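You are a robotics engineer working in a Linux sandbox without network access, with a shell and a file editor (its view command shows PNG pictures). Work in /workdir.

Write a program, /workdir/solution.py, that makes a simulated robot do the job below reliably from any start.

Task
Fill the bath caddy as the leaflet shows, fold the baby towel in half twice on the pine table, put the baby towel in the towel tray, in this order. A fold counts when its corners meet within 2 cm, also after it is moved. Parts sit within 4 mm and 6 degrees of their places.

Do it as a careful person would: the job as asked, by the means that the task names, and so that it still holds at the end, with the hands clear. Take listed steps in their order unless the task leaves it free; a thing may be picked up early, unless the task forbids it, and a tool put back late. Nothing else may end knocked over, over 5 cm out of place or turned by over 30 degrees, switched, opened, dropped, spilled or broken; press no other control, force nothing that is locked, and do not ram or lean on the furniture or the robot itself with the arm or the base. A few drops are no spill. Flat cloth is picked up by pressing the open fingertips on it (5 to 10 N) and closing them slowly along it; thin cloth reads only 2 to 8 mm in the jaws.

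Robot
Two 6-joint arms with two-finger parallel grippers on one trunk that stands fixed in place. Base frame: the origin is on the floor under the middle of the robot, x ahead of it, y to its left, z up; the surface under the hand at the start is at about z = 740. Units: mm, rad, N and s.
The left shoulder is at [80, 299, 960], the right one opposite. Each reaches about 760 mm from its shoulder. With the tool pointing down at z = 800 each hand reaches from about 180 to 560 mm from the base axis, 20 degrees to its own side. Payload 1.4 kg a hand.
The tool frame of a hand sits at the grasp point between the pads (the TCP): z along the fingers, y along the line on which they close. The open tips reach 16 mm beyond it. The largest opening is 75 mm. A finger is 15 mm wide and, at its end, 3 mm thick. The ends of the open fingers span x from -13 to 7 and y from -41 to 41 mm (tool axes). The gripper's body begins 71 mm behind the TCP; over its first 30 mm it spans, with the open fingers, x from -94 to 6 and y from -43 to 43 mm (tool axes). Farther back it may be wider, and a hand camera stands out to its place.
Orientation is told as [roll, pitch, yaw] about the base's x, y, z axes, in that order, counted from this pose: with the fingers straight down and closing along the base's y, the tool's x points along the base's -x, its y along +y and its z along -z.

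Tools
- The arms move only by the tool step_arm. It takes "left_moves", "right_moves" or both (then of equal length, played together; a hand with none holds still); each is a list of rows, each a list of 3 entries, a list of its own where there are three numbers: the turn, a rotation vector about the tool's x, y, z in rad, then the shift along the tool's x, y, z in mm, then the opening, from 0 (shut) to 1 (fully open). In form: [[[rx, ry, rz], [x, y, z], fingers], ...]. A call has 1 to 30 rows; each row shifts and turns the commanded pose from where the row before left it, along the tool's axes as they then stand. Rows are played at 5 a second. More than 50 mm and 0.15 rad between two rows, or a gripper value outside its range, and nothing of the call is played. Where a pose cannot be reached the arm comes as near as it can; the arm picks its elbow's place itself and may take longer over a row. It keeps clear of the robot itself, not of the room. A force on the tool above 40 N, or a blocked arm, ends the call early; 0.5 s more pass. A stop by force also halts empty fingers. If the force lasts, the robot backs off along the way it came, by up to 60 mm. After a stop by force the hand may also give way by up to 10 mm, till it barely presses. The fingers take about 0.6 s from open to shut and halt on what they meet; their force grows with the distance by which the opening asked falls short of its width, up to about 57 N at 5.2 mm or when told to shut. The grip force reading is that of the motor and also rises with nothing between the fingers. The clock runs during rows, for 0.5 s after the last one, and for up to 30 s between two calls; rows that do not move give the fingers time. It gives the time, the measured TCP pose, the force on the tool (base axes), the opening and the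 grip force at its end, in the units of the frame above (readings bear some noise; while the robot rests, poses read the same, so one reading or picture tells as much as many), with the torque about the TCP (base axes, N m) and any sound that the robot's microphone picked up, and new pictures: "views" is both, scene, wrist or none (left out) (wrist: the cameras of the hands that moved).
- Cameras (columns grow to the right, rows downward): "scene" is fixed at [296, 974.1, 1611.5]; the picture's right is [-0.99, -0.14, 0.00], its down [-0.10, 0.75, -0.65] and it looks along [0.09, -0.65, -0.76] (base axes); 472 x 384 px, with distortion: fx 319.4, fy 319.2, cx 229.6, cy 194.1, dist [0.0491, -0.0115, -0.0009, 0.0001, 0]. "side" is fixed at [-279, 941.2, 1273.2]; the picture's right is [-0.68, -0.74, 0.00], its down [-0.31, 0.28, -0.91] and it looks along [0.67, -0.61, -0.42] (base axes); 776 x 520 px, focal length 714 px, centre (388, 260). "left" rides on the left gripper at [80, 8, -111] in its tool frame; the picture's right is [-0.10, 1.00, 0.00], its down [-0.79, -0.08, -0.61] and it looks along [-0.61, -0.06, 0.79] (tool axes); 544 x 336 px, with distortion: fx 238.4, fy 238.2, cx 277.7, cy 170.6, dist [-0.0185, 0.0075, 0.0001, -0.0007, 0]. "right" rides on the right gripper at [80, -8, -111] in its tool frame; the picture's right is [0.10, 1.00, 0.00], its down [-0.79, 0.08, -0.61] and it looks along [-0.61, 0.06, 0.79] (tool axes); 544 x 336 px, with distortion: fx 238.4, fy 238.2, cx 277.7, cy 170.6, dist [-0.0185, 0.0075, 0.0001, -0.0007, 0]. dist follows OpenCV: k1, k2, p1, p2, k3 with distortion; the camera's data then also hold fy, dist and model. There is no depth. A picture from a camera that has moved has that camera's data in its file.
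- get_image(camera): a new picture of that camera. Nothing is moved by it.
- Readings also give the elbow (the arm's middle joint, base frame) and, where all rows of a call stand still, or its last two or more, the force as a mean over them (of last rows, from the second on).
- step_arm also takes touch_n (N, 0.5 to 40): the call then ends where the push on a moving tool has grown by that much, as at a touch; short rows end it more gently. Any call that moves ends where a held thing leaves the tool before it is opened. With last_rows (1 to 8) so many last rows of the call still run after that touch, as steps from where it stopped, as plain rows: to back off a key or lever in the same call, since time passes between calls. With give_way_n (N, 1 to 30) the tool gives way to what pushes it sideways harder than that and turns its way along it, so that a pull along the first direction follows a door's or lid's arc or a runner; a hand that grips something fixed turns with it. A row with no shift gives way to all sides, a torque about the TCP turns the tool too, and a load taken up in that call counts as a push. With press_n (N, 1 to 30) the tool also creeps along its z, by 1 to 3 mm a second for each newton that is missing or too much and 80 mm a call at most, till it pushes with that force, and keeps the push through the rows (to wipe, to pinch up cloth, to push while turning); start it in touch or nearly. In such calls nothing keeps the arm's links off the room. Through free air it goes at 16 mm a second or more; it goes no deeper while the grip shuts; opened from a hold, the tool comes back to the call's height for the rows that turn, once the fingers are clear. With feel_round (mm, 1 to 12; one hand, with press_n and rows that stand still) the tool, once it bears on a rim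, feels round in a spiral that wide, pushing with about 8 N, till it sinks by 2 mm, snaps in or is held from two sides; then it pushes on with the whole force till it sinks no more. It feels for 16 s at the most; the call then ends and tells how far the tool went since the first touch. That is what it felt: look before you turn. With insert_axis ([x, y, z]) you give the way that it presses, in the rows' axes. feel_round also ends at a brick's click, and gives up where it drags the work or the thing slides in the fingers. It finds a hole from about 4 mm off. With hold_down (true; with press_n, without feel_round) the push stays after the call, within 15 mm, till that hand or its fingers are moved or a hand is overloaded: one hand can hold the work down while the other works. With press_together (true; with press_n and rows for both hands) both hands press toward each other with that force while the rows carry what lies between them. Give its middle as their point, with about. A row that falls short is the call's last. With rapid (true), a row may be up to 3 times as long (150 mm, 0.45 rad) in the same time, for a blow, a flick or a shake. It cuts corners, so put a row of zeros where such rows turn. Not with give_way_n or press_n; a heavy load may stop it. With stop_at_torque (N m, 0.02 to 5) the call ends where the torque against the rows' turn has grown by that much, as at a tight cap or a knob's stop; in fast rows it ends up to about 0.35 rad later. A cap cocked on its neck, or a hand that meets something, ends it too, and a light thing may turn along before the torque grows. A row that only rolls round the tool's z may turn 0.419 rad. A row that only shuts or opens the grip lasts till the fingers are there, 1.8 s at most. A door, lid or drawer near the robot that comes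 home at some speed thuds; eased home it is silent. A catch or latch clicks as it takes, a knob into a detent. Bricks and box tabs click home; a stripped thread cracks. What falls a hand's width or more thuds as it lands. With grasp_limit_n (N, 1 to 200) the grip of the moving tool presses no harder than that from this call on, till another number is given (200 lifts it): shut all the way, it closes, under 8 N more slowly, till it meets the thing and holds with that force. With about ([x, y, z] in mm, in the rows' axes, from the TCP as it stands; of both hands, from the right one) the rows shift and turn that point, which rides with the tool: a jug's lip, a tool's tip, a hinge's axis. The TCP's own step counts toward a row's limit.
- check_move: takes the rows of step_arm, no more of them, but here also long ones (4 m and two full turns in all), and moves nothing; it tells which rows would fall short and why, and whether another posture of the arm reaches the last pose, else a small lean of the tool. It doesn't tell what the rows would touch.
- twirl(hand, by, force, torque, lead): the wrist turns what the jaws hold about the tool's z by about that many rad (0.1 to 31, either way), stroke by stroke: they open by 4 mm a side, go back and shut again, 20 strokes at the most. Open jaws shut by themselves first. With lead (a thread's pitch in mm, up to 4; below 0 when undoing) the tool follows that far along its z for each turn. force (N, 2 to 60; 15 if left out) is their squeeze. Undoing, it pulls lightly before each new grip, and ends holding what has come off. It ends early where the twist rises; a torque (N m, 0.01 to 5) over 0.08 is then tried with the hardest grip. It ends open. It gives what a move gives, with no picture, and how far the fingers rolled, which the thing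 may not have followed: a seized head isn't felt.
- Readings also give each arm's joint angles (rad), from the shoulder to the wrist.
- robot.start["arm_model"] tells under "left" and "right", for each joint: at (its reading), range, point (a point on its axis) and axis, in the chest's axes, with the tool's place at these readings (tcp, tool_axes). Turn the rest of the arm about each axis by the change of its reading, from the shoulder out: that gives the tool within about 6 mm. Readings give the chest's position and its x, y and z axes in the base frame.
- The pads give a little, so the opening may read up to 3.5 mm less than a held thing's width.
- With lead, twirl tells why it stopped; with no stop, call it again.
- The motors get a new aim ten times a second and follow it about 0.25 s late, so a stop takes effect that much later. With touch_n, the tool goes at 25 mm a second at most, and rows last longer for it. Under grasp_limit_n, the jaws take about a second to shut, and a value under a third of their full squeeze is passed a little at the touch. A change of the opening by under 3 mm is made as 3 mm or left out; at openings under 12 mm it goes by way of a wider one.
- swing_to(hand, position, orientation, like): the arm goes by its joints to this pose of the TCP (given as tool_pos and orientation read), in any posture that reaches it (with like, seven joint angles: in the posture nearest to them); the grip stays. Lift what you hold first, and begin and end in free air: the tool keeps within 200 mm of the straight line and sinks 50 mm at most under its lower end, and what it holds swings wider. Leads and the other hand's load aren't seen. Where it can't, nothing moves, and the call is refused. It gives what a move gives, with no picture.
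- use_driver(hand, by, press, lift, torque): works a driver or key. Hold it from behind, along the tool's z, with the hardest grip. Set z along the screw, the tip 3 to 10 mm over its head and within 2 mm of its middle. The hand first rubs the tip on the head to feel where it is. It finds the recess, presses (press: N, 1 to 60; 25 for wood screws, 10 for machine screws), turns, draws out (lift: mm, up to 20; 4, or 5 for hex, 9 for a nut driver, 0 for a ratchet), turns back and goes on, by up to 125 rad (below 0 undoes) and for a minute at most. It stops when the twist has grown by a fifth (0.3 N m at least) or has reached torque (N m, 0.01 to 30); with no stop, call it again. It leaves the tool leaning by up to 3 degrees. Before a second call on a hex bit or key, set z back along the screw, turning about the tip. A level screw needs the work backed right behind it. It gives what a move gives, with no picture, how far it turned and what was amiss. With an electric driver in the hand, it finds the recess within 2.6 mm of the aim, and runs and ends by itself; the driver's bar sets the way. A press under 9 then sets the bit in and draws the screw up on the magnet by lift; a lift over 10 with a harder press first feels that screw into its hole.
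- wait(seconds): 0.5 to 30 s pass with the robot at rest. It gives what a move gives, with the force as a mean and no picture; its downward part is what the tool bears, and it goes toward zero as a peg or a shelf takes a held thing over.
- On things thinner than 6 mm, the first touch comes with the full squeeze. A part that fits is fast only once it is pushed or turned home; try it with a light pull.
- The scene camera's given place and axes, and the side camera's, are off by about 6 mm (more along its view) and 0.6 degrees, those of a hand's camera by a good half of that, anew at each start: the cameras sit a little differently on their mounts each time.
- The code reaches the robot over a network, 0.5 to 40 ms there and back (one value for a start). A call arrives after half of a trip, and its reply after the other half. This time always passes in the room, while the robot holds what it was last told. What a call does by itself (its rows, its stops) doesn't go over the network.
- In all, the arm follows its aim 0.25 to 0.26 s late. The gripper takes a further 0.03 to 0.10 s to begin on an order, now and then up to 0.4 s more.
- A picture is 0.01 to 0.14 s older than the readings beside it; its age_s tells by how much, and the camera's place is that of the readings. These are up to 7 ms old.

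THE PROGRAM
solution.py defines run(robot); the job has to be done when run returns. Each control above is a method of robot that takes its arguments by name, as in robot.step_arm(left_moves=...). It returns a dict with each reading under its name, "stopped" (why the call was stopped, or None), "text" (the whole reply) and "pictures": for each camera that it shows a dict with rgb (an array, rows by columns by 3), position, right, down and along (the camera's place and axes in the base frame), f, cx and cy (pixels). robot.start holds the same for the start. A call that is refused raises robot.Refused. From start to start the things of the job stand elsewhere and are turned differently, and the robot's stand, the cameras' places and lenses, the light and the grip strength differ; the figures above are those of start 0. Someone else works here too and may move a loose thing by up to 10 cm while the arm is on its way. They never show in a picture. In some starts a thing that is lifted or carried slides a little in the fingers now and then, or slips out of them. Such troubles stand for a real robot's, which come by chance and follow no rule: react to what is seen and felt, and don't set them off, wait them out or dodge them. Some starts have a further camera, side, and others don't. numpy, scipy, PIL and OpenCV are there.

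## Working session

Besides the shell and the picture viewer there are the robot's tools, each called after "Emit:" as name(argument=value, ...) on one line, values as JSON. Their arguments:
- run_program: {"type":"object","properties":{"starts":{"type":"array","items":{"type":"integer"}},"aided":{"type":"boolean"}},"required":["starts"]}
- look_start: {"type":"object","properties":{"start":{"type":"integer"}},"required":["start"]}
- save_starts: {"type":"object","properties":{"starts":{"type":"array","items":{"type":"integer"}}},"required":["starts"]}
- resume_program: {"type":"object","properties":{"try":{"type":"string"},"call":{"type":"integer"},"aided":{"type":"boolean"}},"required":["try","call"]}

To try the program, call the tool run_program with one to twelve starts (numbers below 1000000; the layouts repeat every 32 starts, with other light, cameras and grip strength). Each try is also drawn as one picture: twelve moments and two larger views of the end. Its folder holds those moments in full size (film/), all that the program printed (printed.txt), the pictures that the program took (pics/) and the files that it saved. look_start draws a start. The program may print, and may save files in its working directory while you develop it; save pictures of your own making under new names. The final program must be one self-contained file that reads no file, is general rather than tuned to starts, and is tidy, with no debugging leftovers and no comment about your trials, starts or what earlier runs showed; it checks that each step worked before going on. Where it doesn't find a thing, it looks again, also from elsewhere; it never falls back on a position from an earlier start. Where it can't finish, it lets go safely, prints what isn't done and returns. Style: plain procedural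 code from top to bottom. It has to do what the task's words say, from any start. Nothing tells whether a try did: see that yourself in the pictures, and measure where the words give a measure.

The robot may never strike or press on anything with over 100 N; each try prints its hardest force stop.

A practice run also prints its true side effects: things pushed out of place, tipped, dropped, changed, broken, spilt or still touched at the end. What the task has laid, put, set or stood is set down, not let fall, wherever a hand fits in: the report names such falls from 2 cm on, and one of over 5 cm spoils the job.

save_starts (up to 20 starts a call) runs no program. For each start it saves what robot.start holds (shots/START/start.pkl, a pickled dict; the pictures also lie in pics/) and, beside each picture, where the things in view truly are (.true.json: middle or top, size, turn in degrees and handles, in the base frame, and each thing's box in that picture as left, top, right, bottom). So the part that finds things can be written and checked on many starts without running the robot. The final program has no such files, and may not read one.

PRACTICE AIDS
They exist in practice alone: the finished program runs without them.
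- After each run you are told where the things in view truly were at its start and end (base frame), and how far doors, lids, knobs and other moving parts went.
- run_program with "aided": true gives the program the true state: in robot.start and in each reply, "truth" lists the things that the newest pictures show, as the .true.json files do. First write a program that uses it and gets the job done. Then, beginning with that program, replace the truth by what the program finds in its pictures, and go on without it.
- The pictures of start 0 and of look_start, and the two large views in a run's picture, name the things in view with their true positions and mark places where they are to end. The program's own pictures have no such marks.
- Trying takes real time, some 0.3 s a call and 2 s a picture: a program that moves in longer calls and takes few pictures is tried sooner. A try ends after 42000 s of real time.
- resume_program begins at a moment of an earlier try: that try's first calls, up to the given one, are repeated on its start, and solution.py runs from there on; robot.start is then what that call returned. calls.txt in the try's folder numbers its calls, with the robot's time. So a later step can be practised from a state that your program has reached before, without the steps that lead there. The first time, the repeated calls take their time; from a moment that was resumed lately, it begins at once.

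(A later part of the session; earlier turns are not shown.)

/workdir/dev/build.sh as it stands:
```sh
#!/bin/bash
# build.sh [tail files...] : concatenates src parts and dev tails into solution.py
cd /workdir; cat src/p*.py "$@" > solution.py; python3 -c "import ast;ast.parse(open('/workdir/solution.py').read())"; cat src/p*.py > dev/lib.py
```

View /workdir/tmp/a.png

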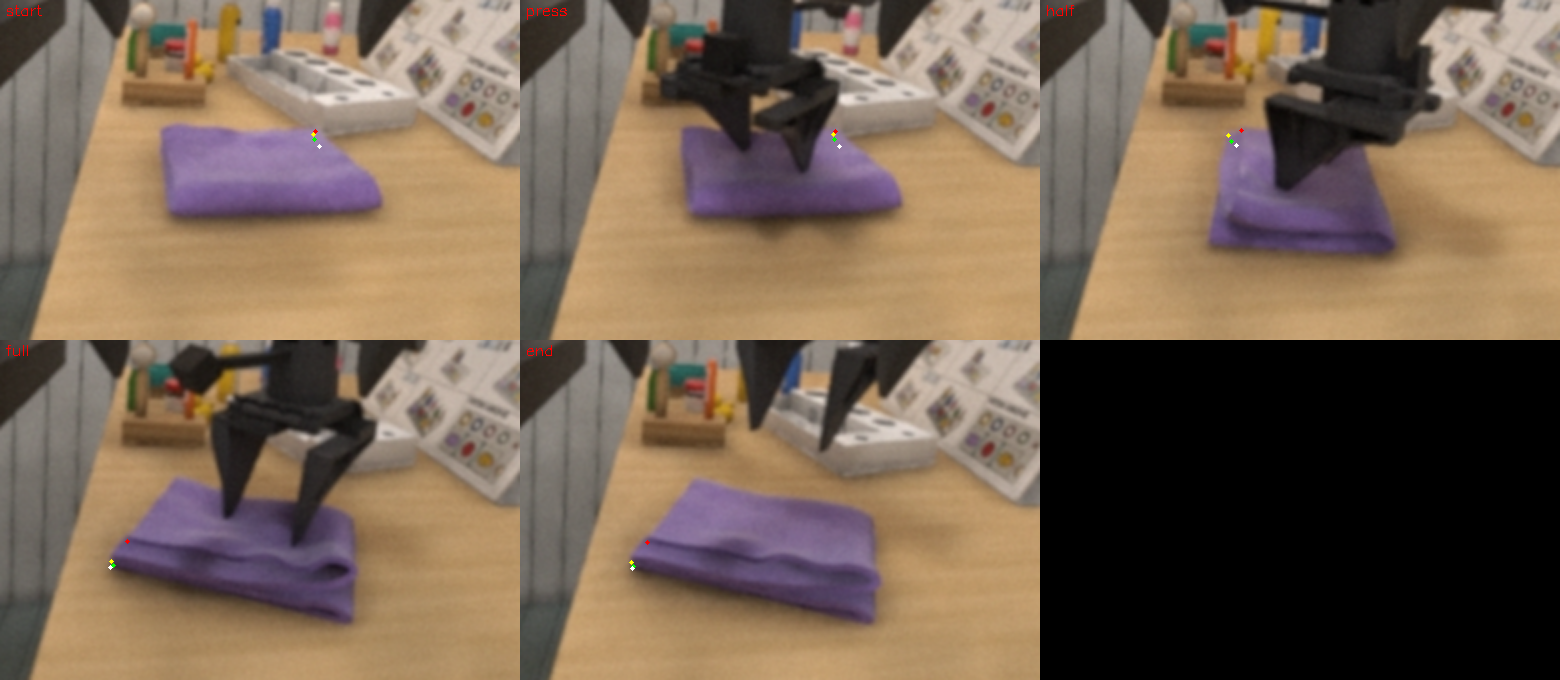

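```bash
cd /workdir && wc -l src/* dev/* && cat dev/build.sh
```

```text
     21 src/p0_head.py
    340 src/p1_arm.py
     29 src/p1b_solids.py
    270 src/p2_cam.py
    164 src/p3_see.py
    151 src/p4_things.py
    213 src/p5_plan.py
    420 src/p6_caddy.py
    341 src/p7_towel.py
      0 dev/__pycache__
     27 dev/arm0.py
      3 dev/build.sh
     97 dev/cadfit.py
     20 dev/cam0.py
    226 dev/cloth.py
     40 dev/common.py
     30 dev/errfit.py
     39 dev/kin.py
   1949 dev/lib.py
     91 dev/spy.py
     80 dev/spyt.py
     26 dev/t_cal.py
     33 dev/t_err.py
     43 dev/t_err2.py
     34 dev/t_err3.py
     18 dev/tail_f.py
     36 dev/tail_geo.py
     14 dev/tail_l.py
     19 dev/tail_nudge.py
     18 dev/tail_t.py
     15 dev/tail_x.py
     47 dev/watch.py
   4854 totalwc: dev/__pycache__: Is a directory
```

```bash
cd /workdir && cat src/p7_towel.py
```

```text
# ---------------------------------------------------------- seeing the towel
# An edge's frame lies at its middle, with x into the cloth.

TOWEL_LENGTH, TOWEL_WIDTH = 338.0, 260.0
TOWEL_SHAPES = [(345, 260), (175, 266), (178, 138)]
TRAY_SOLID = (0, 0, 116, 96, 18, 0, 30)


def patch_box(views, colour, height):
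    """The frame and the size of the least rectangle round the largest patch of a colour on a level, or None."""
    centre = np.array([450.0, -50.0])
    charts = [from_above(view, colour_map(view, colour), centre, (800, 1200), TABLE + height, 2.0) for view in views]
    share = sum(chart * seen for chart, seen in charts) / (sum(seen for _, seen in charts) + 0.01)
    rims = cv2.findContours(cv2.morphologyEx(np.uint8(share > 0.4), cv2.MORPH_OPEN, np.ones((3, 3))), cv2.RETR_EXTERNAL, cv2.CHAIN_APPROX_NONE)[0]
    rims = [rim for rim in rims if cv2.contourArea(rim) > 2000]
    if not rims:
        return None
    rim = max(rims, key=cv2.contourArea)
    R = rot_z(wrap(np.radians(cv2.minAreaRect(rim)[2]), np.pi / 2))
    points = (centre + 2 * rim[:, 0] - np.array(share.shape[::-1]) + 1) @ R[:2, :2]
    return (R @ np.r_[(points.min(0) + points.max(0)) / 2, TABLE], R), np.ptp(points, axis=0) + 2


def edge_of(frame, size, quarter, height):
    """An edge of a rectangle and its half length: the near, right, far or left one for quarter 0 to 3."""
    R = frame[1] @ rot_z(quarter * np.pi / 2)
    return (frame[0] - R[:, 0] * size[quarter % 2] / 2 + height * UP, R), size[1 - quarter % 2] / 2


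def cloth_ends(view, spots, outward, search, screens):
    """How far out from each spot the picture shows the cloth to end, and where it shows that plainly."""
    offsets = np.arange(-search - 6, search + 6.01, 0.5)
    points = spots[:, None] + offsets[:, None] * outward
    pixels = project(view, points).reshape(*points.shape[:2], 2)
    seen = in_sight(view, pixels) & ~screened(view.p, points.reshape(-1, 3), screens).reshape(points.shape[:2])
    cloth, unseen = np.cumsum(sample(colour_map(view, "purple"), pixels), 1), np.cumsum(~seen, 1)
    drop = (2 * cloth[:, 12:-12] - cloth[:, :-24] - cloth[:, 24:]) / 12 * (unseen[:, 24:] == unseen[:, :-24])
    return offsets[12 + drop.argmax(1)], drop.max(1) > 0.6


def see_edge(views, edge, half, screens, search=35):
    """An edge of the towel and its half length, as pictures show it and the two edges beside it; None if they don't."""
    for reach in (search, 12):
        lines = [(np.array([[0, y, 0] for y in np.linspace(15 - half, half - 15, 24)]), np.array([-1, 0, 0]))]
        lines += [(np.array([[x, side * half, 0] for x in range(15, 100, 7)]), np.array([0, side, 0])) for side in (1, -1)]
        rows = []
        for (spots, outward), view in product(lines, views):
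            found, plain = cloth_ends(view, placed(spots, edge), edge[1] @ outward, reach, screens)
            rows += [[*outward[:2], abs(outward[1]), np.cross(spot, outward)[2] * 1e-3, gap] for spot, gap in zip(spots[plain], found[plain])]
        rows = np.reshape(rows, (-1, 5))
        if (rows[:, 2] == 0).sum() < 6 or (rows[:, 2] == 1).sum() < 4:
            return None
        step = robust_step(rows[:, :4], -rows[:, 4], reach / 6, np.diag(1 / np.square([40, 40, 5, 100])), np.zeros(4))[0]
        edge, half = compose(edge, (np.r_[step[:2], 0], rot_z(step[3] * 1e-3))), half + step[2]
    return edge, half


def hover_at(arm, world, point):
    """Go to high above a point, with the camera on the table ahead."""
    lean = np.interp(np.linalg.norm(point[:2] - shoulder(arm)[:2]), [260, 390, 450, 510], [-0.08, 0.14, 0.28, 0.48])
    R = rot_z(heading(arm, point)) @ rot_y(-lean) @ tool_axes(-heading(arm, point))
    follow((arm, travel(arm, world, (np.r_[point[:2], 990], R))), rest=2)


def view_table(arm, world, place):
    hover_at(arm, world, np.array(place, float))
    return look(arm)


def see_towel(world):
    """The towel's outline in pictures from both hands, and how often that shows it to be folded (None: crumpled)."""
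    views = []
    for places in ([(250, 270), (250, -160)], [(390, 200), (390, -90)], [(300, 420), (330, -330)]):
        views += [view_table(arm, world, place) for arm, place in zip(world.arms, places)]
        box = patch_box(views, "purple", 8)
        if box and len(views) > 2:
            folds = [k for k, shape in enumerate(TOWEL_SHAPES) if np.abs(box[1] - shape).max() < 28]
            return Record(views=views, frame=box[0], size=box[1], folds=folds[0] if folds else None)
    raise Trouble("the towel was not found")


def towel_edge(world, towel, quarter):
    height = (3, 7, 14)[towel.folds]
    found = see_edge(towel.views, *edge_of(*patch_box(towel.views, "purple", height), quarter, height), obstacles(world))
    if found is None:
        raise Trouble("the towel's edge was not seen")
    return found


def see_tray(arm, world):
    """Find the tray; its frame has x along its long sides."""
    views = []
    for place in [(330, -250), (400, -330), (400, -150), (270, -400), (480, -280)]:
        views.append(view_table(arm, world, place))
        box = patch_box(views, "sky", 28)
        if box and np.abs(np.sort(box[1])[::-1] - np.multiply(TRAY_SOLID[2:4], 2)).max() < 14:
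            (p, R), size = box
            world.stands["tray"] = ((p, rot_z(wrap(yaw_of(R) + (size[0] < size[1]) * np.pi / 2, np.pi))), [TRAY_SOLID])
            return world.stands["tray"][0]
    raise Trouble("the towel tray was not found")


# --------------------------------------------------------- handling the towel
# An edge is taken between one finger on the cloth and one on the table beside it.
# The hand is placed by a point of its own, most often the pinch between the tips.

PINCH = np.array([1.0, 0.0, 12.0])
TILTS = np.arange(-0.7, 0.71, 0.05)


def cloth_pose(arm, solids, point, inward, scoop, aside, opening=None):
    """The tool's pose for a pinch at a point, with the jaws closing along inward, and how awkward it is. The tips tilt
    to the left by aside, and inward as nearly by scoop as reach and solids allow. With an opening, the inner tip
    is over the point and the lower one on the table."""
    across = np.cross(UP, inward)
    sense = np.sign(across[0] if abs(across[0]) > 0.7 else -arm.side * across[1])
    upright = rot(aside * inward) @ tool_axes(np.arctan2(sense * across[1], sense * across[0]))
    best = Record(cost=np.inf, pose=None)
    for dislike, ahead in sorted((16 * (ahead - scoop) ** 2, ahead) for ahead in ([scoop] if opening else TILTS)):
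        if dislike > best.cost:
            break
        R = rot(-ahead * across) @ upright
        p = point - R @ PINCH
        if opening:
            tips = [R @ [1, side * (opening / 2 + 1.5), 16] for side in (-sense, sense)]
            p = np.r_[(point - tips[0])[:2], TABLE + 1 - min(tips[0][2], tips[1][2])]
        q = motors_for(arm, p, R)
        if slack(q) > 0.06:
            body = arm_spheres(arm, q, hand_spheres(opening) if opening else PALM)
            gap = min(clearance(body, solids), lowest(body[-len(PALM) - 3:]) - TABLE - 15)
            cost = dislike + (max(1.05 - elbow_bend(arm, q), 0) / 0.3) ** 2 + max(4 - gap, 0) ** 2
            best = Record(cost=cost, pose=(p, R)) if cost < best.cost else best
    return best


def beside(world, arm, pose):
    """The solids in the way of one arm while the other holds a pose, if any."""
    spheres = [] if pose is None else arm_spheres(arm, motors_for(arm, *pose), PALM) + [0, 0, 0, 10]
    return gather(bodies(world) + [((np.array([x, y, z]), np.eye(3)), [(0, 0, r, r, r, -r, r)]) for x, y, z, r in spheres])


def glide(arms, paths, step=18.0, **options):
    """Take each arm's pinch straight through the poses of its path, all arms in step."""
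    ways, postures = [[tool_pose(arm), *path] for arm, path in zip(arms, paths)], [[] for _ in arms]
    for k in range(1, len(ways[0])):
        count = max(len(line(arm, way[k - 1], way[k], step, PINCH)) for arm, way in zip(arms, ways))
        for arm, way, run in zip(arms, ways, postures):
            run += line(arm, way[k - 1], way[k], step, PINCH, count)
    return follow(*zip(arms, postures), **options)


def set_jaws(arms, opening):
    """Go to an opening at once. A halt because the cloth moves in the jaws does no harm."""
    for _ in range(2):
        try:
            return play([(arm, [arm.command] * 2, [opening / 75] * 2) for arm in arms], grasp_limit_n=200)
        except Trouble as trouble:
            print("While working the jaws: %s" % trouble)


def lifted(pose, height):
    return pose[0] + height * UP, pose[1]


def hover_over(arms, world, poses, opening):
    """Bring the open hands over poses; two hands come from the sides."""
    for arm, (p, R) in list(zip(arms, poses))[::-1]:
        arm.grip = opening / 75
        wide = lifted((p + [10, 50 * arm.side, 0], R), 140) if len(arms) > 1 else lifted((p, R), 70)
        follow((arm, travel(arm, world, wide)), rest=2)
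    if len(arms) > 1:
        glide(arms, [[lifted(pose, 130), lifted(pose, 70)] for pose in poses], step=25, rest=2)


def press_on(arms, poses, depth):
    """From above, press the fingertips on the cloth."""
    glide(arms, [[lifted(pose, 10)] for pose in poses], step=10, learn=0.6)
    glide(arms, [[(p - depth * (UP + 0.3 * rot_z(heading(arm, p))[:, 0]), R)] for arm, (p, R) in zip(arms, poses)], step=6, learn=0)


def release(arms, opening):
    """Let the cloth go and rise from it."""
    set_jaws(arms, opening)
    glide(arms, [[lifted(tool_pose(arm), 30)] for arm in arms], step=10, learn=0)
    glide(arms, [[lifted(tool_pose(arm), 50)] for arm in arms], step=25, learn=0)


def hand_poses(world, hold, frame, knot):
    """The poses of the holding hands at a knot (x, y, height, scoop) of a frame whose x points into the cloth
    as it lay, and their cost. At height 0 the open fingers stand on the cloth."""
    (x, y, height, scoop), poses, cost = knot, [], 0
    for arm, aside in zip(hold.arms, hold.asides):
        point = np.r_[placed(np.array([x, y + arm.side * (hold.taut if height else hold.apart) / 2, 0]), frame)[:2], TABLE + height]
        way = cloth_pose(arm, beside(world, hold.arms[0], poses[0] if poses else None), point, frame[1][:, 0], scoop, aside,
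                         None if height else hold.opening)
        poses, cost = poses + [way.pose], cost + way.cost
    return poses, cost


def reachable_poses(world, hold, frame, knot):
    poses, cost = hand_poses(world, hold, frame, knot)
    if np.isinf(cost):
        raise Trouble("the towel is out of reach")
    return poses


def plan_hold(world, arms, grip, stops):
    """A grip with its arms, its cost, and for each arm the sideways tilt that best suits all stops (frame, knot).
    That tilt stays the same till the release, or the hand would twist the cloth."""
    hold = Record(**vars(grip), arms=arms, asides=[], cost=np.inf)
    for count, arm in enumerate(arms):
        chosen, hold.cost = hold.asides[:count], np.inf
        for dislike, aside in sorted((9 * (aside + arm.side * grip.splay) ** 2, aside) for aside in TILTS):
            if dislike < hold.cost:
                trial = Record(**{**vars(hold), "asides": chosen + [aside]})
                cost = dislike + sum(hand_poses(world, trial, *stop)[1] for stop in stops)
                hold.cost, hold.asides = min((hold.cost, hold.asides), (cost, trial.asides))
        if np.isinf(hold.cost):
            break
    return hold


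def stand_back(world, busy):
    for arm in world.arms:
        if all(arm is not other for other in busy):
            hover_at(arm, world, shoulder(arm) + [190, 60 * arm.side, 0])


def take_edge(world, hold, found):
    """Look at an edge of the towel from close by and grip it. Gives its frame."""
    if np.isinf(hold.cost):
        raise Trouble("the towel is out of reach")
    stand_back(world, hold.arms)
    hover_over(hold.arms, world, reachable_poses(world, hold, found[0], hold.start), hold.opening)
    close = see_edge([look(arm) for arm in hold.arms], *found, obstacles(world), 20)
    if close is None or np.linalg.norm(close[0][0] - found[0][0]) > 15:
        raise Trouble("the towel is not where it was")
    press_on(hold.arms, reachable_poses(world, hold, close[0], hold.start), hold.depth)
    set_jaws(hold.arms, 0)
    if any(arm.width < hold.least for arm in hold.arms):
        raise Trouble("the towel's edge was not caught")
    return close[0]


def carry(world, hold, frame, knots):
    """Take the held edge through knots of a frame."""
    glide(hold.arms, list(zip(*(reachable_poses(world, hold, frame, knot) for knot in knots))), learn=0)
    if any(arm.width < 0.6 * hold.least for arm in hold.arms):
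        raise Trouble("the towel slipped out of the fingers")


# ---------------------------------------------------------- folding the towel
# The first fold leaves the top layer a little to the left, because the second
# fold takes more cloth from its outer layer than from its inner one.

SINGLE = Record(opening=36.0, start=(24, 0, 0, 0.1), splay=0.15, depth=9.0, least=1.2, apart=222.0, taut=238.0)
DOUBLE = Record(opening=44.0, start=(33, 0, 0, 0.25), splay=0.0, depth=9.0, least=3.2, apart=0.0, taut=0.0)
FOURFOLD = Record(opening=56.0, start=(38, 0, 0, 0.3), splay=0.0, depth=9.0, least=6.0, apart=0.0, taut=0.0)
STAGGER = 13.0
HEM = 27.0
CLEAR_OF_TRUNK = 230.0


def slide_out(world, towel, distance):
    """Press the open fingertips on the flat towel's far end and draw it away from the robot."""
    frame = compose(towel.frame, (np.array([towel.size[0] / 2 - 75, 18, 0]), rot_z(np.pi / 2)))
    ends = [(frame, (0, 0, 0, 0)), ((frame[0] + [distance, 0, 0], frame[1]), (0, 0, 0, 0))]
    flat = Record(**{**vars(SINGLE), "apart": 0.0, "splay": 0.0})
    hold = min((plan_hold(world, [arm], flat, ends) for arm in world.arms), key=lambda hold: hold.cost)
    if np.isinf(hold.cost):
        raise Trouble("the towel is out of reach")
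    start, end = (reachable_poses(world, hold, *stop) for stop in ends)
    stand_back(world, hold.arms)
    hover_over(hold.arms, world, start, hold.opening)
    press_on(hold.arms, start, 6)
    glide(hold.arms, [[lifted(end[0], -6)]], step=8, learn=0)
    release(hold.arms, hold.opening)


def free_lane(world, fold):
    """How far to the side of a fold line's frame the folded towel has most room, also for a finger at its right."""
    solids = obstacles(world)
    rims = [(np.array([[x, y, 5, 0] for x in range(first, last, 10)], float), wanted)
            for first, last, y, wanted in [(-40, 180, 130 + STAGGER, 14), (-40, 180, -130, 10), (65, 100, -130, 36)]]

    def crowding(shift):
        gaps = [wanted - clearance(np.c_[placed(rim[:, :3] + [0, shift, 0], fold), rim[:, 3]], solids) for rim, wanted in rims]
        return np.square(np.maximum(gaps, 0)) @ [1, 1, 0.25] + 0.02 * shift ** 2
    return min(range(-40, 41, 2), key=crowding)


def turned_back(frame):
    return frame[0], frame[1] @ rot_z(np.pi)


def fold_away(world, towel):
    """The first fold: both hands take the near edge, draw the towel flat and lay that edge on the far one."""
    found = towel_edge(world, towel, 0)
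    p, R = found[0]
    slant = SINGLE.apart / 2 * abs(R[1, 0])
    if p[0] - slant < CLEAR_OF_TRUNK:
        return slide_out(world, towel, CLEAR_OF_TRUNK + 25 - p[0] + slant)
    fold = np.r_[(p + (np.clip(p[0], 297, 320) + slant - p[0]) * R[:, 0])[:2], TABLE], R
    fold = compose(fold, (np.array([0, free_lane(world, fold), 0]), np.eye(3)))
    far = compose(fold, (np.array([TOWEL_LENGTH / 2, 0, 3]), np.eye(3)))
    lay = [(x, STAGGER, height, 0) for x, height in ((-169, 158), (-70, 88), (-HEM, 43))]
    hold = plan_hold(world, world.arms, SINGLE, [(found[0], SINGLE.start), (fold, (-65, 0, 25, 0)), (far, lay[-1])])
    edge = take_edge(world, hold, found)
    held = np.mean([placed(placed(PINCH, tool_pose(arm)), invert(edge))[0] for arm in hold.arms])
    carry(world, hold, edge, [(held, 0, 20, 0.05)])
    carry(world, hold, fold, [(-65, 0, 25, 0), (-65, 0, 166, 0)])
    seen = see_edge([look(arm) for arm in hold.arms], turned_back(far), TOWEL_WIDTH / 2, obstacles(world), 45)
    carry(world, hold, turned_back(seen[0]) if seen else far, lay)
    release(hold.arms, 52)


def fold_aside(world, towel):
    """The second fold: one hand takes the middle of the right edge and lays it on the left one."""
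    found = towel_edge(world, towel, 1)
    left = compose(found[0], (np.array([TOWEL_WIDTH + STAGGER, 0, 0]), np.eye(3)))
    lay = [(x - 8, -4, height, -0.15) for x, height in ((-60, 90), (-HEM, 52))]
    hold = min((plan_hold(world, [arm], DOUBLE, [(found[0], DOUBLE.start), (left, lay[-1])]) for arm in world.arms), key=lambda hold: hold.cost)
    carry(world, hold, take_edge(world, hold, found), [(10, 0, 12, 0.25), (65, 0, 65, 0), (125, 0, 118, 0)])
    seen = see_edge([look(hold.arms[0])], turned_back(left), TOWEL_LENGTH / 4, obstacles(world), 30)
    carry(world, hold, turned_back(seen[0]) if seen else left, lay)
    release(hold.arms, 52)


def put_in_tray(world, towel):
    """Take the folded towel by its back and draw it over the rim into the tray."""
    arm = world.arms[1]
    p, R = see_tray(arm, world)
    tray, found = (p, R @ rot_z(np.pi / 2)), towel_edge(world, towel, 1)
    way = [(150, 0, 70, 0.3), (100, 0, 80, 0.3), (40, 0, 76, 0.3), (-25, 0, 52, 0.3), (-62, 0, 24, 0.2)]
    hold = plan_hold(world, [arm], FOURFOLD, [(found[0], FOURFOLD.start), (tray, way[0]), (tray, way[-1])])
    carry(world, hold, take_edge(world, hold, found), [(-15, 0, 22, 0.3)])
    carry(world, hold, tray, way[:2])
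    carry(world, hold, tray, way[2:])
    release([arm], arm.width + 22)
```

```bash
cd /workdir && cat dev/common.py dev/spyt.py dev/watch.py dev/tail_f.py dev/tail_t.py
```

```text
import pickle,time,sys,json
sys.path.insert(0,'/workdir/tmp')
np.set_printoptions(precision=1,suppress=True,linewidth=220)
_f=open('log.txt','w')
def P(*a): print(*a,file=_f,flush=True)
def TR(robot,cam='scene'):
    r=robot.get_image(camera=cam);return {t['name']:t for t in r['truth']}
def save_state(robot,L,Rt,extra=None):
    pickle.dump(([{k:v for k,v in vars(a).items() if k!='robot'} for a in(L,Rt)],extra),open('state.pkl','wb'))
def load_state(robot,path):
    d,extra=pickle.load(open(path,'rb'));[x.setdefault('tilt',np.eye(3)) for x in d];return Record(robot=robot,**d[0]),Record(robot=robot,**d[1]),extra
def setup(robot):
    L,Rt=new_arm(robot,'left'),new_arm(robot,'right')
    swing(Rt,motors_for(Rt,[300,-330,1000],tool_axes(0,.1)))
    cad=find_caddy(L);cad=calibrate(L,cad,[100,100,300],8)
    swing(L,motors_for(L,[200,600,1000],tool_axes(1.1,0)))
    c2=calibrate(Rt,cad,[.5,.5,2],7)
    swing(Rt,motors_for(Rt,[300,-330,1000],tool_axes(0,.1)))
    return L,Rt,cad
def corners(robot,cam='side'):
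    t=TR(robot,cam)['baby towel'];return np.array(t['own_corners'],float)
def jac(arm):
    p,R,points,axes=chain(arm,arm.q);return np.vstack([np.cross(axes,p-points).T,axes.T])
class Cap(BaseException): pass
class Counted:
    cap=1e9
    def __init__(s,r,n=0): s.r=r;s.n=n;s.start=r.start;s.Refused=r.Refused;s.arms=None;s.extra=None
    def __getattr__(s,k):
        f=getattr(s.r,k)
        def g(**kw):
            if s.n>s.cap: raise Cap()
            s.n+=1;s.last=f(**kw);return s.last
        return g
def mark(robot):
    pickle.dump(([{k:v for k,v in vars(a).items() if k!='robot'} for a in robot.arms],Record(**{k:v for k,v in vars(robot.extra).items() if k!='arms'})),open('state%d.pkl'%robot.n,'wb'));return robot.n
def resume(robot,run,n):
    import os
    robot=Counted(robot,n);f='/workdir/runs/%s/state%d.pkl'%(run,n)
    L,Rt,robot.extra=load_state(robot,f if os.path.exists(f) else '/workdir/runs/%s/state.pkl'%run);robot.arms=[L,Rt];return robot,L,Rt

# ---- dev logging for the towel
import functools,traceback
G=Record(robot=None,truth=[],last=None)
def spy(name,after=None,before=None):
    f=globals()[name]
    @functools.wraps(f)
    def g(*a,**k):
        if before: before(*a,**k)
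        r=f(*a,**k)
        if after: after(r,*a,**k)
        return r
    globals()[name]=g
def pack(v):
    d={k:x for k,x in vars(v).items() if k in('rgb','hidden','p','R','focal','centre','dist','tool','angles')};d['rgb']=cv2.imencode('.png',v.rgb)[1];d['hidden']=cv2.imencode('.png',v.hidden.astype(np.uint8))[1];return d
def _look(r,arm):
    G.truth=G.robot.last.get('truth',[]);r.n=G.robot.n
    if G.keep: pickle.dump((pack(r),G.truth),open('v%d.pkl'%r.n,'wb'))
G.keep=False
spy('look',_look)
def tw(T): return next((t for t in T if t['name']=='baby towel'),None)
def snap(tag,cam=None):
    T=G.robot.get_image(camera=cam or ('side' if 'side' in G.robot.start['pictures'] or G.side else 'scene'))['truth'];t=tw(T) or tw(G.robot.get_image(camera='scene')['truth'])
    G.T={x['name']:x for x in T}
    if t is None: P('SNAP',tag,'unseen');return
    c=np.array(t['own_corners'],float);G.c=c;G.t=t
    P('SNAP',tag,mark(G.robot),c.ravel().astype(int),t['top_z'],t.get('lies_open'));return c
G.side=False
def _edge(r,views,edge,half,*a):
    t=tw(G.truth)
    if r is None or t is None: P(' EDGE',G.robot.n,None if r is None else (r[0][0],r[1]));return
    (p,R),h=r;c=placed(np.array(t['own_corners'],float),invert((p,R)))
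    P(' EDGE',G.robot.n,p[:2],'yaw %.1f half %.1f'%(np.degrees(wrap(yaw_of(R),np.pi/2)),h),'moved',placed(p,invert(edge))[:2],'true',[(k,int(round(x[0])),int(round(x[1]))) for k,x in enumerate(c) if abs(x[0])<50])
spy('see_edge',_edge)
spy('see_towel',lambda r,*a:P(' BOX',G.robot.n,r.frame[0][:2],'%.1f'%np.degrees(yaw_of(r.frame[1])),r.size,r.folds))
def _tray(r,*a):
    t=next((t for t in G.truth if t['name']=='towel tray'),None)
    if t and 'top' not in t: P(t);t['top']=t['centre']
    if t: G.tray0=np.array(t['top'],float)
    P('TRAY',G.robot.n,r[0][:2],'yaw %.1f'%np.degrees(yaw_of(r[1])),t and (r[0][:2]-t['top'][:2],round(np.degrees(wrap(yaw_of(r[1])-np.radians(t['yaw']+90),np.pi)),1)))
spy('see_tray',_tray)
def _press(r,arms,poses,d): G.press=[(a.hand[0],-miss(a,*p,PINCH),p[1][:2,2]*100) for a,p in zip(arms,poses)]
spy('press_on',_press)
def _take(r,world,hold,*a): P(' GRIP',G.robot.n,[a.width for a in hold.arms],np.round(hold.asides,2).tolist(),'c%.1f'%hold.cost,G.press);snap('grip')
spy('take_edge',_take)
spy('release',None,lambda arms,o:P(' pre',mark(G.robot)))
def _glide(r,arms,paths,**k): G.last=[(a.hand[0],a.width,-miss(a,*path[-1],PINCH),path[-1][1][:2,2]*100) for a,path in zip(arms,paths)]
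spy('glide',_glide)
def _carry(r,*a,**k): P(' CARRY',G.robot.n,G.last);snap('carry')
G.quiet=False
spy('carry',lambda r,*a,**k:None if G.quiet else _carry(r))
spy('free_lane',lambda r,*a:P(' lane',r))
spy('regain_command',None,lambda arm,reply:P('REGAIN',G.robot.n,arm.hand,reply['stopped'],(arm.command-arm.q)*1e3))
def rel(tag):
    c=snap(tag);e=c[0]-c[3] if tag=='flat' else None
    P('REL',tag,((c[:3]-c[3])[:,:2]).ravel().astype(int) if tag!='fold1' else np.r_[(c[0]-c[3])[:2],(c[1]-c[2])[:2]].astype(int),'z',(c[:,2]-740).astype(int),'max %.0f'%(max(np.linalg.norm((a-b)[:2]) for a in c for b in c) if tag!='fold1' else max(np.linalg.norm((c[0]-c[3])[:2]),np.linalg.norm((c[1]-c[2])[:2]))))
def true_world(robot,cad):
    T=robot.get_image(camera='scene')['truth'];things=leaflet_parts();N={'soap':'baby soap','duck':'little duck','thermometer':'bath thermometer','hairbrush':'baby hairbrush'}
    divs=[t for t in T if t['name']=='caddy divider'];D={t['name']:t for t in T}
    for th in things:
        t=(divs.pop() if divs else None) if 'divider' in th.name else D.get(N.get(th.name,th.name))
        if t:
            R=rot_z(np.radians(t['yaw']));th.pose=(np.array([*t['centre'][:2],t['foot_top_z'][0]],float)-(R[:,0]*3 if 'brush' in th.name else 0),R)
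    return Record(caddy=cad,things=things,leaflet=None,stands={t.name:(t.pose,[t.stand]) for t in things if t.stand and t.pose},doubted=False)
def auto(robot,table):
    p=np.r_[robot.start['left_tool_pos'],robot.start['right_tool_pos']];best=None
    for run,n in table:
        r,L,Rt=resume(robot,run,n);d=np.linalg.norm(np.r_[forward(as_drawn(L),L.q)[0],forward(as_drawn(Rt),Rt.q)[0]]-p)
        if best is None or d<best[0]: best=(d,r,L,Rt,run,n)
    P('resumed',round(best[0],1),best[4:]);G.robot=best[1];G.side=True
    try: G.robot.get_image(camera='side')
    except Exception: G.side=False
    G.robot.extra.arms=list(best[2:4]);G.keep=True
    return best[1:4]
def in_tray(tag):
    T=G.robot.get_image(camera='scene')['truth'];trs=[x for x in T if x['name']=='towel tray'] or [G.T.get('towel tray')];tr=trs[0];t=G.t
    if tr is None: return P('notray')
    at=np.array(tr.get('top') or tr['centre'],float);yaw=tr['yaw']+90
    F=(at,rot_z(wrap(np.radians(yaw),np.pi)));b=placed(np.array(t['corners'],float),invert(F));c=placed(G.c,invert(F))
    P('TRAYFIT',tag,'box',b[:,:2].min(0).astype(int),b[:,:2].max(0).astype(int),'centre',placed(np.array(t['centre']),invert(F)).astype(int),'rel',(c[:3]-c[3])[:,:2].astype(int).ravel(),'tray moved',(at-G.tray0)[:2],'' if 'top' in tr else trs)

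# ---- dev: the free hand watches
def watch(arm,world,target,yaw,lean=0.55,dist=330):
    for l in np.arange(lean,1.2,.05):
        R=tool_axes(yaw,l);ray=R@unit(np.array([-.32,0,.95]));p=target-dist*ray-R@arm.mount[0]
        if reaches(arm,p,R,.05): break
    arm.grip=1.0;follow((arm,travel(arm,world,(p,R))),rest=2);G.w=arm;G.target=target;G.ims=[]
def shot(tag):
    v=look(G.w);t=tw(G.truth);c=np.array(t['own_corners'],float);G.c=c;G.t=t
    m=project(v,G.target)[0].clip([130,85],[414,251]);im=v.rgb[...,::-1].copy()
    im=cv2.resize(cv2.getRectSubPix(im,(260,170),(float(m[0]),float(m[1]))),(520,340),interpolation=cv2.INTER_CUBIC)
    for k,px in enumerate(project(v,c)):
        x,y=((px-m)*2+[260,170]).astype(int);cv2.circle(im,(int(x),int(y)),2,[(0,255,0),(0,255,255),(0,0,255),(255,255,255)][k],-1)
    im=im[::-1,::-1].copy();cv2.putText(im,tag,(5,15),0,.5,(0,0,255));G.ims.append(im);from mont import mont;cv2.imwrite('watch.png',mont(G.ims,3 if len(G.ims)<10 else 4,520 if len(G.ims)<10 else 400))
    P('SHOT',tag,G.robot.n,c[3,:2].astype(int),'c0',(c[0]-c[3])[:2].astype(int),'c2',(c[2]-c[3])[:2].astype(int),'c1-c2',(c[1]-c[2]).astype(int),'z2',c[2,2]-740,t['top_z']-740,'max %.0f'%max(np.linalg.norm((a-b)[:2]) for a in c for b in c))
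def shut_moving(arm,pose,inward,travel,opening,depth,rows=4,rise=0):
    p,R=pose;p=p-depth*(UP+0.3*rot_z(heading(arm,p))[:,0])
    cm,_=with_leads(arm,line(arm,(p,R),(p+travel*inward+rise*UP,R),1,count=rows))
    grips=[w/75 if w>12 else 0 for w in np.linspace(opening,0,rows+1)[1:]]
    try: play([(arm,cm+cm[-1:],grips+[0])],grasp_limit_n=200)
    except Trouble as e: P('stop',e);set_jaws([arm],0)
def true_right_edge(c,h=7):
    ey=unit((c[3]-c[2])*[1,1,0]);ex=np.cross(ey,UP);p=c[2]-85*ex;p[2]=740+h
    return p,rot_z(np.arctan2(ey[1],ey[0]))
def full(arm,tag):
    v=look(arm);t=tw(G.truth);im=cv2.resize(v.rgb[...,::-1],None,fx=1.45,fy=1.45,interpolation=cv2.INTER_CUBIC)
    if t:
        for k,px in enumerate(project(v,np.array(t['own_corners'],float))): cv2.circle(im,tuple(int(x) for x in (px*1.45).clip(-99,999)),3,[(0,255,0),(0,255,255),(0,0,255),(255,255,255)][k],-1)
    im=im[::-1,::-1].copy();cv2.putText(im,tag,(5,15),0,.5,(0,0,255));G.ims.append(im);from mont import mont;cv2.imwrite('watch.png',mont(G.ims,2,788))
def variant(table):
    import os
    f='/workdir/tmp/variant.txt';k=int(open(f).read());open(f,'w').write(str(k+1));P('VARIANT',k,table[k%len(table)]);return table[k%len(table)]
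def layers(tag,yaw):
    if getattr(G,'w',None) is not None and G.pics:
        _P=globals()['P'];globals()['P']=lambda *a:None;shot(tag);globals()['P']=_P
    else:
        t=tw(G.robot.get_image(camera='scene')['truth']) or tw(G.robot.get_image(camera='right')['truth']);G.c=np.array(t['own_corners'],float);G.t=t
    c=G.c;r=(c-c[3])@rot_z(yaw);f=lambda v:'(%3d %3d)'%tuple(np.round(v[:2]))
    P('%-7s L2%s L3%s L4%s S %2.0f max %2.0f z'%(tag,f(r[0]),f(r[1]),f(r[2]),r[0,1]+r[1,1]-r[2,1],max(np.linalg.norm((a-b)[:2]) for a in c for b in c)),(c[:,2]-740).astype(int),'top',G.t['top_z']-740,'w',[a.width for a in G.robot.arms],c[3,:2])
G.pics=False
def shut(arm,pose,way,opening,depth,rows=4):
    p,R=pose;p=p-depth*(UP+0.3*rot_z(heading(arm,p))[:,0])
    if not np.any(way): return set_jaws([arm],0)
    cm,_=with_leads(arm,line(arm,(p,R),(p+way,R),1,count=rows))
    grips=[w/75 if w>12 else 0 for w in np.linspace(opening,0,rows+1)[1:]]
    try: play([(arm,cm+cm[-1:],grips+[0])],grasp_limit_n=200)
    except Trouble as e: P('stop',str(e)[:60]);set_jaws([arm],0)
def spin(arm,world,a,b,turn,height,opening=60):
    y0=-turn/2+heading(arm,a)
    poses=[(np.r_[(a+(b-a)*k)[:2],TABLE+height+16],tool_axes(y0+turn*k)) for k in np.linspace(0,1,7)]
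    P('slack',[round(slack(motors_for(arm,*p)),2) for p in poses])
    hover_over([arm],world,poses[:1],opening)
    glide([arm],[[lifted(poses[0],22)]],step=10,learn=.6);glide([arm],[poses[:1]],step=6,learn=0);P('miss',-miss(arm,*poses[0]));return poses
def run(robot):
    robot,L,Rt=auto(robot,[('059_start20',158)]);world=robot.extra;G.keep=False;G.quiet=True;G.pics=True
    V=variant([(14,1,18),(18,1,12),(8,1,18)])
    height,sense,step=V
    try:
        c=snap('a');mid=np.array([c[3][0]-87,c[3][1]-65,740]);stand_back(world,[L])
        watch(Rt,world,mid+[0,-20,20],1.3,.8,430);layers('start',0)
        poses=spin(L,world,mid,mid+[0,-50,0],sense*np.pi,height);layers('press',0)
        glide([L],[poses[1:4]],step=step,learn=0);layers('half',sense*np.pi/2);P('miss',-miss(L,*poses[3]))
        glide([L],[poses[4:]],step=step,learn=0);layers('full',np.pi)
        release([L],60);layers('end',np.pi);P(mark(robot))
    except Exception: P(traceback.format_exc()[-600:])
def towel_stage(world):
    for k in range(5):
        towel=see_towel(world)
        if towel.folds is None: P('MESS');break
        P('STAGE',towel.folds,mark(G.robot))
        try:
            [fold_away,fold_aside,put_in_tray][towel.folds](world,towel)
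            rel(['fold1','fold2','tray'][towel.folds])
            if towel.folds==2: in_tray('end');see_towel(world);see_tray(world.arms[1],world);break
        except Trouble as e:
            P('TROUBLE',G.robot.n,e);snap('trouble');release([a for a in world.arms if a.grip==0] or world.arms,40);snap('after')
def run(robot):
    robot=Counted(robot);G.robot=robot;L,Rt,cad=setup(robot);robot.arms=[L,Rt];robot.cap=400
    world=robot.extra=true_world(robot,cad);world.arms=[L,Rt];G.keep=True
    try:
        snap('flat');see_tray(Rt,world);towel_stage(world)
    except Exception: P(traceback.format_exc()[-400:])
    except Cap: P('Error: CAP')
```

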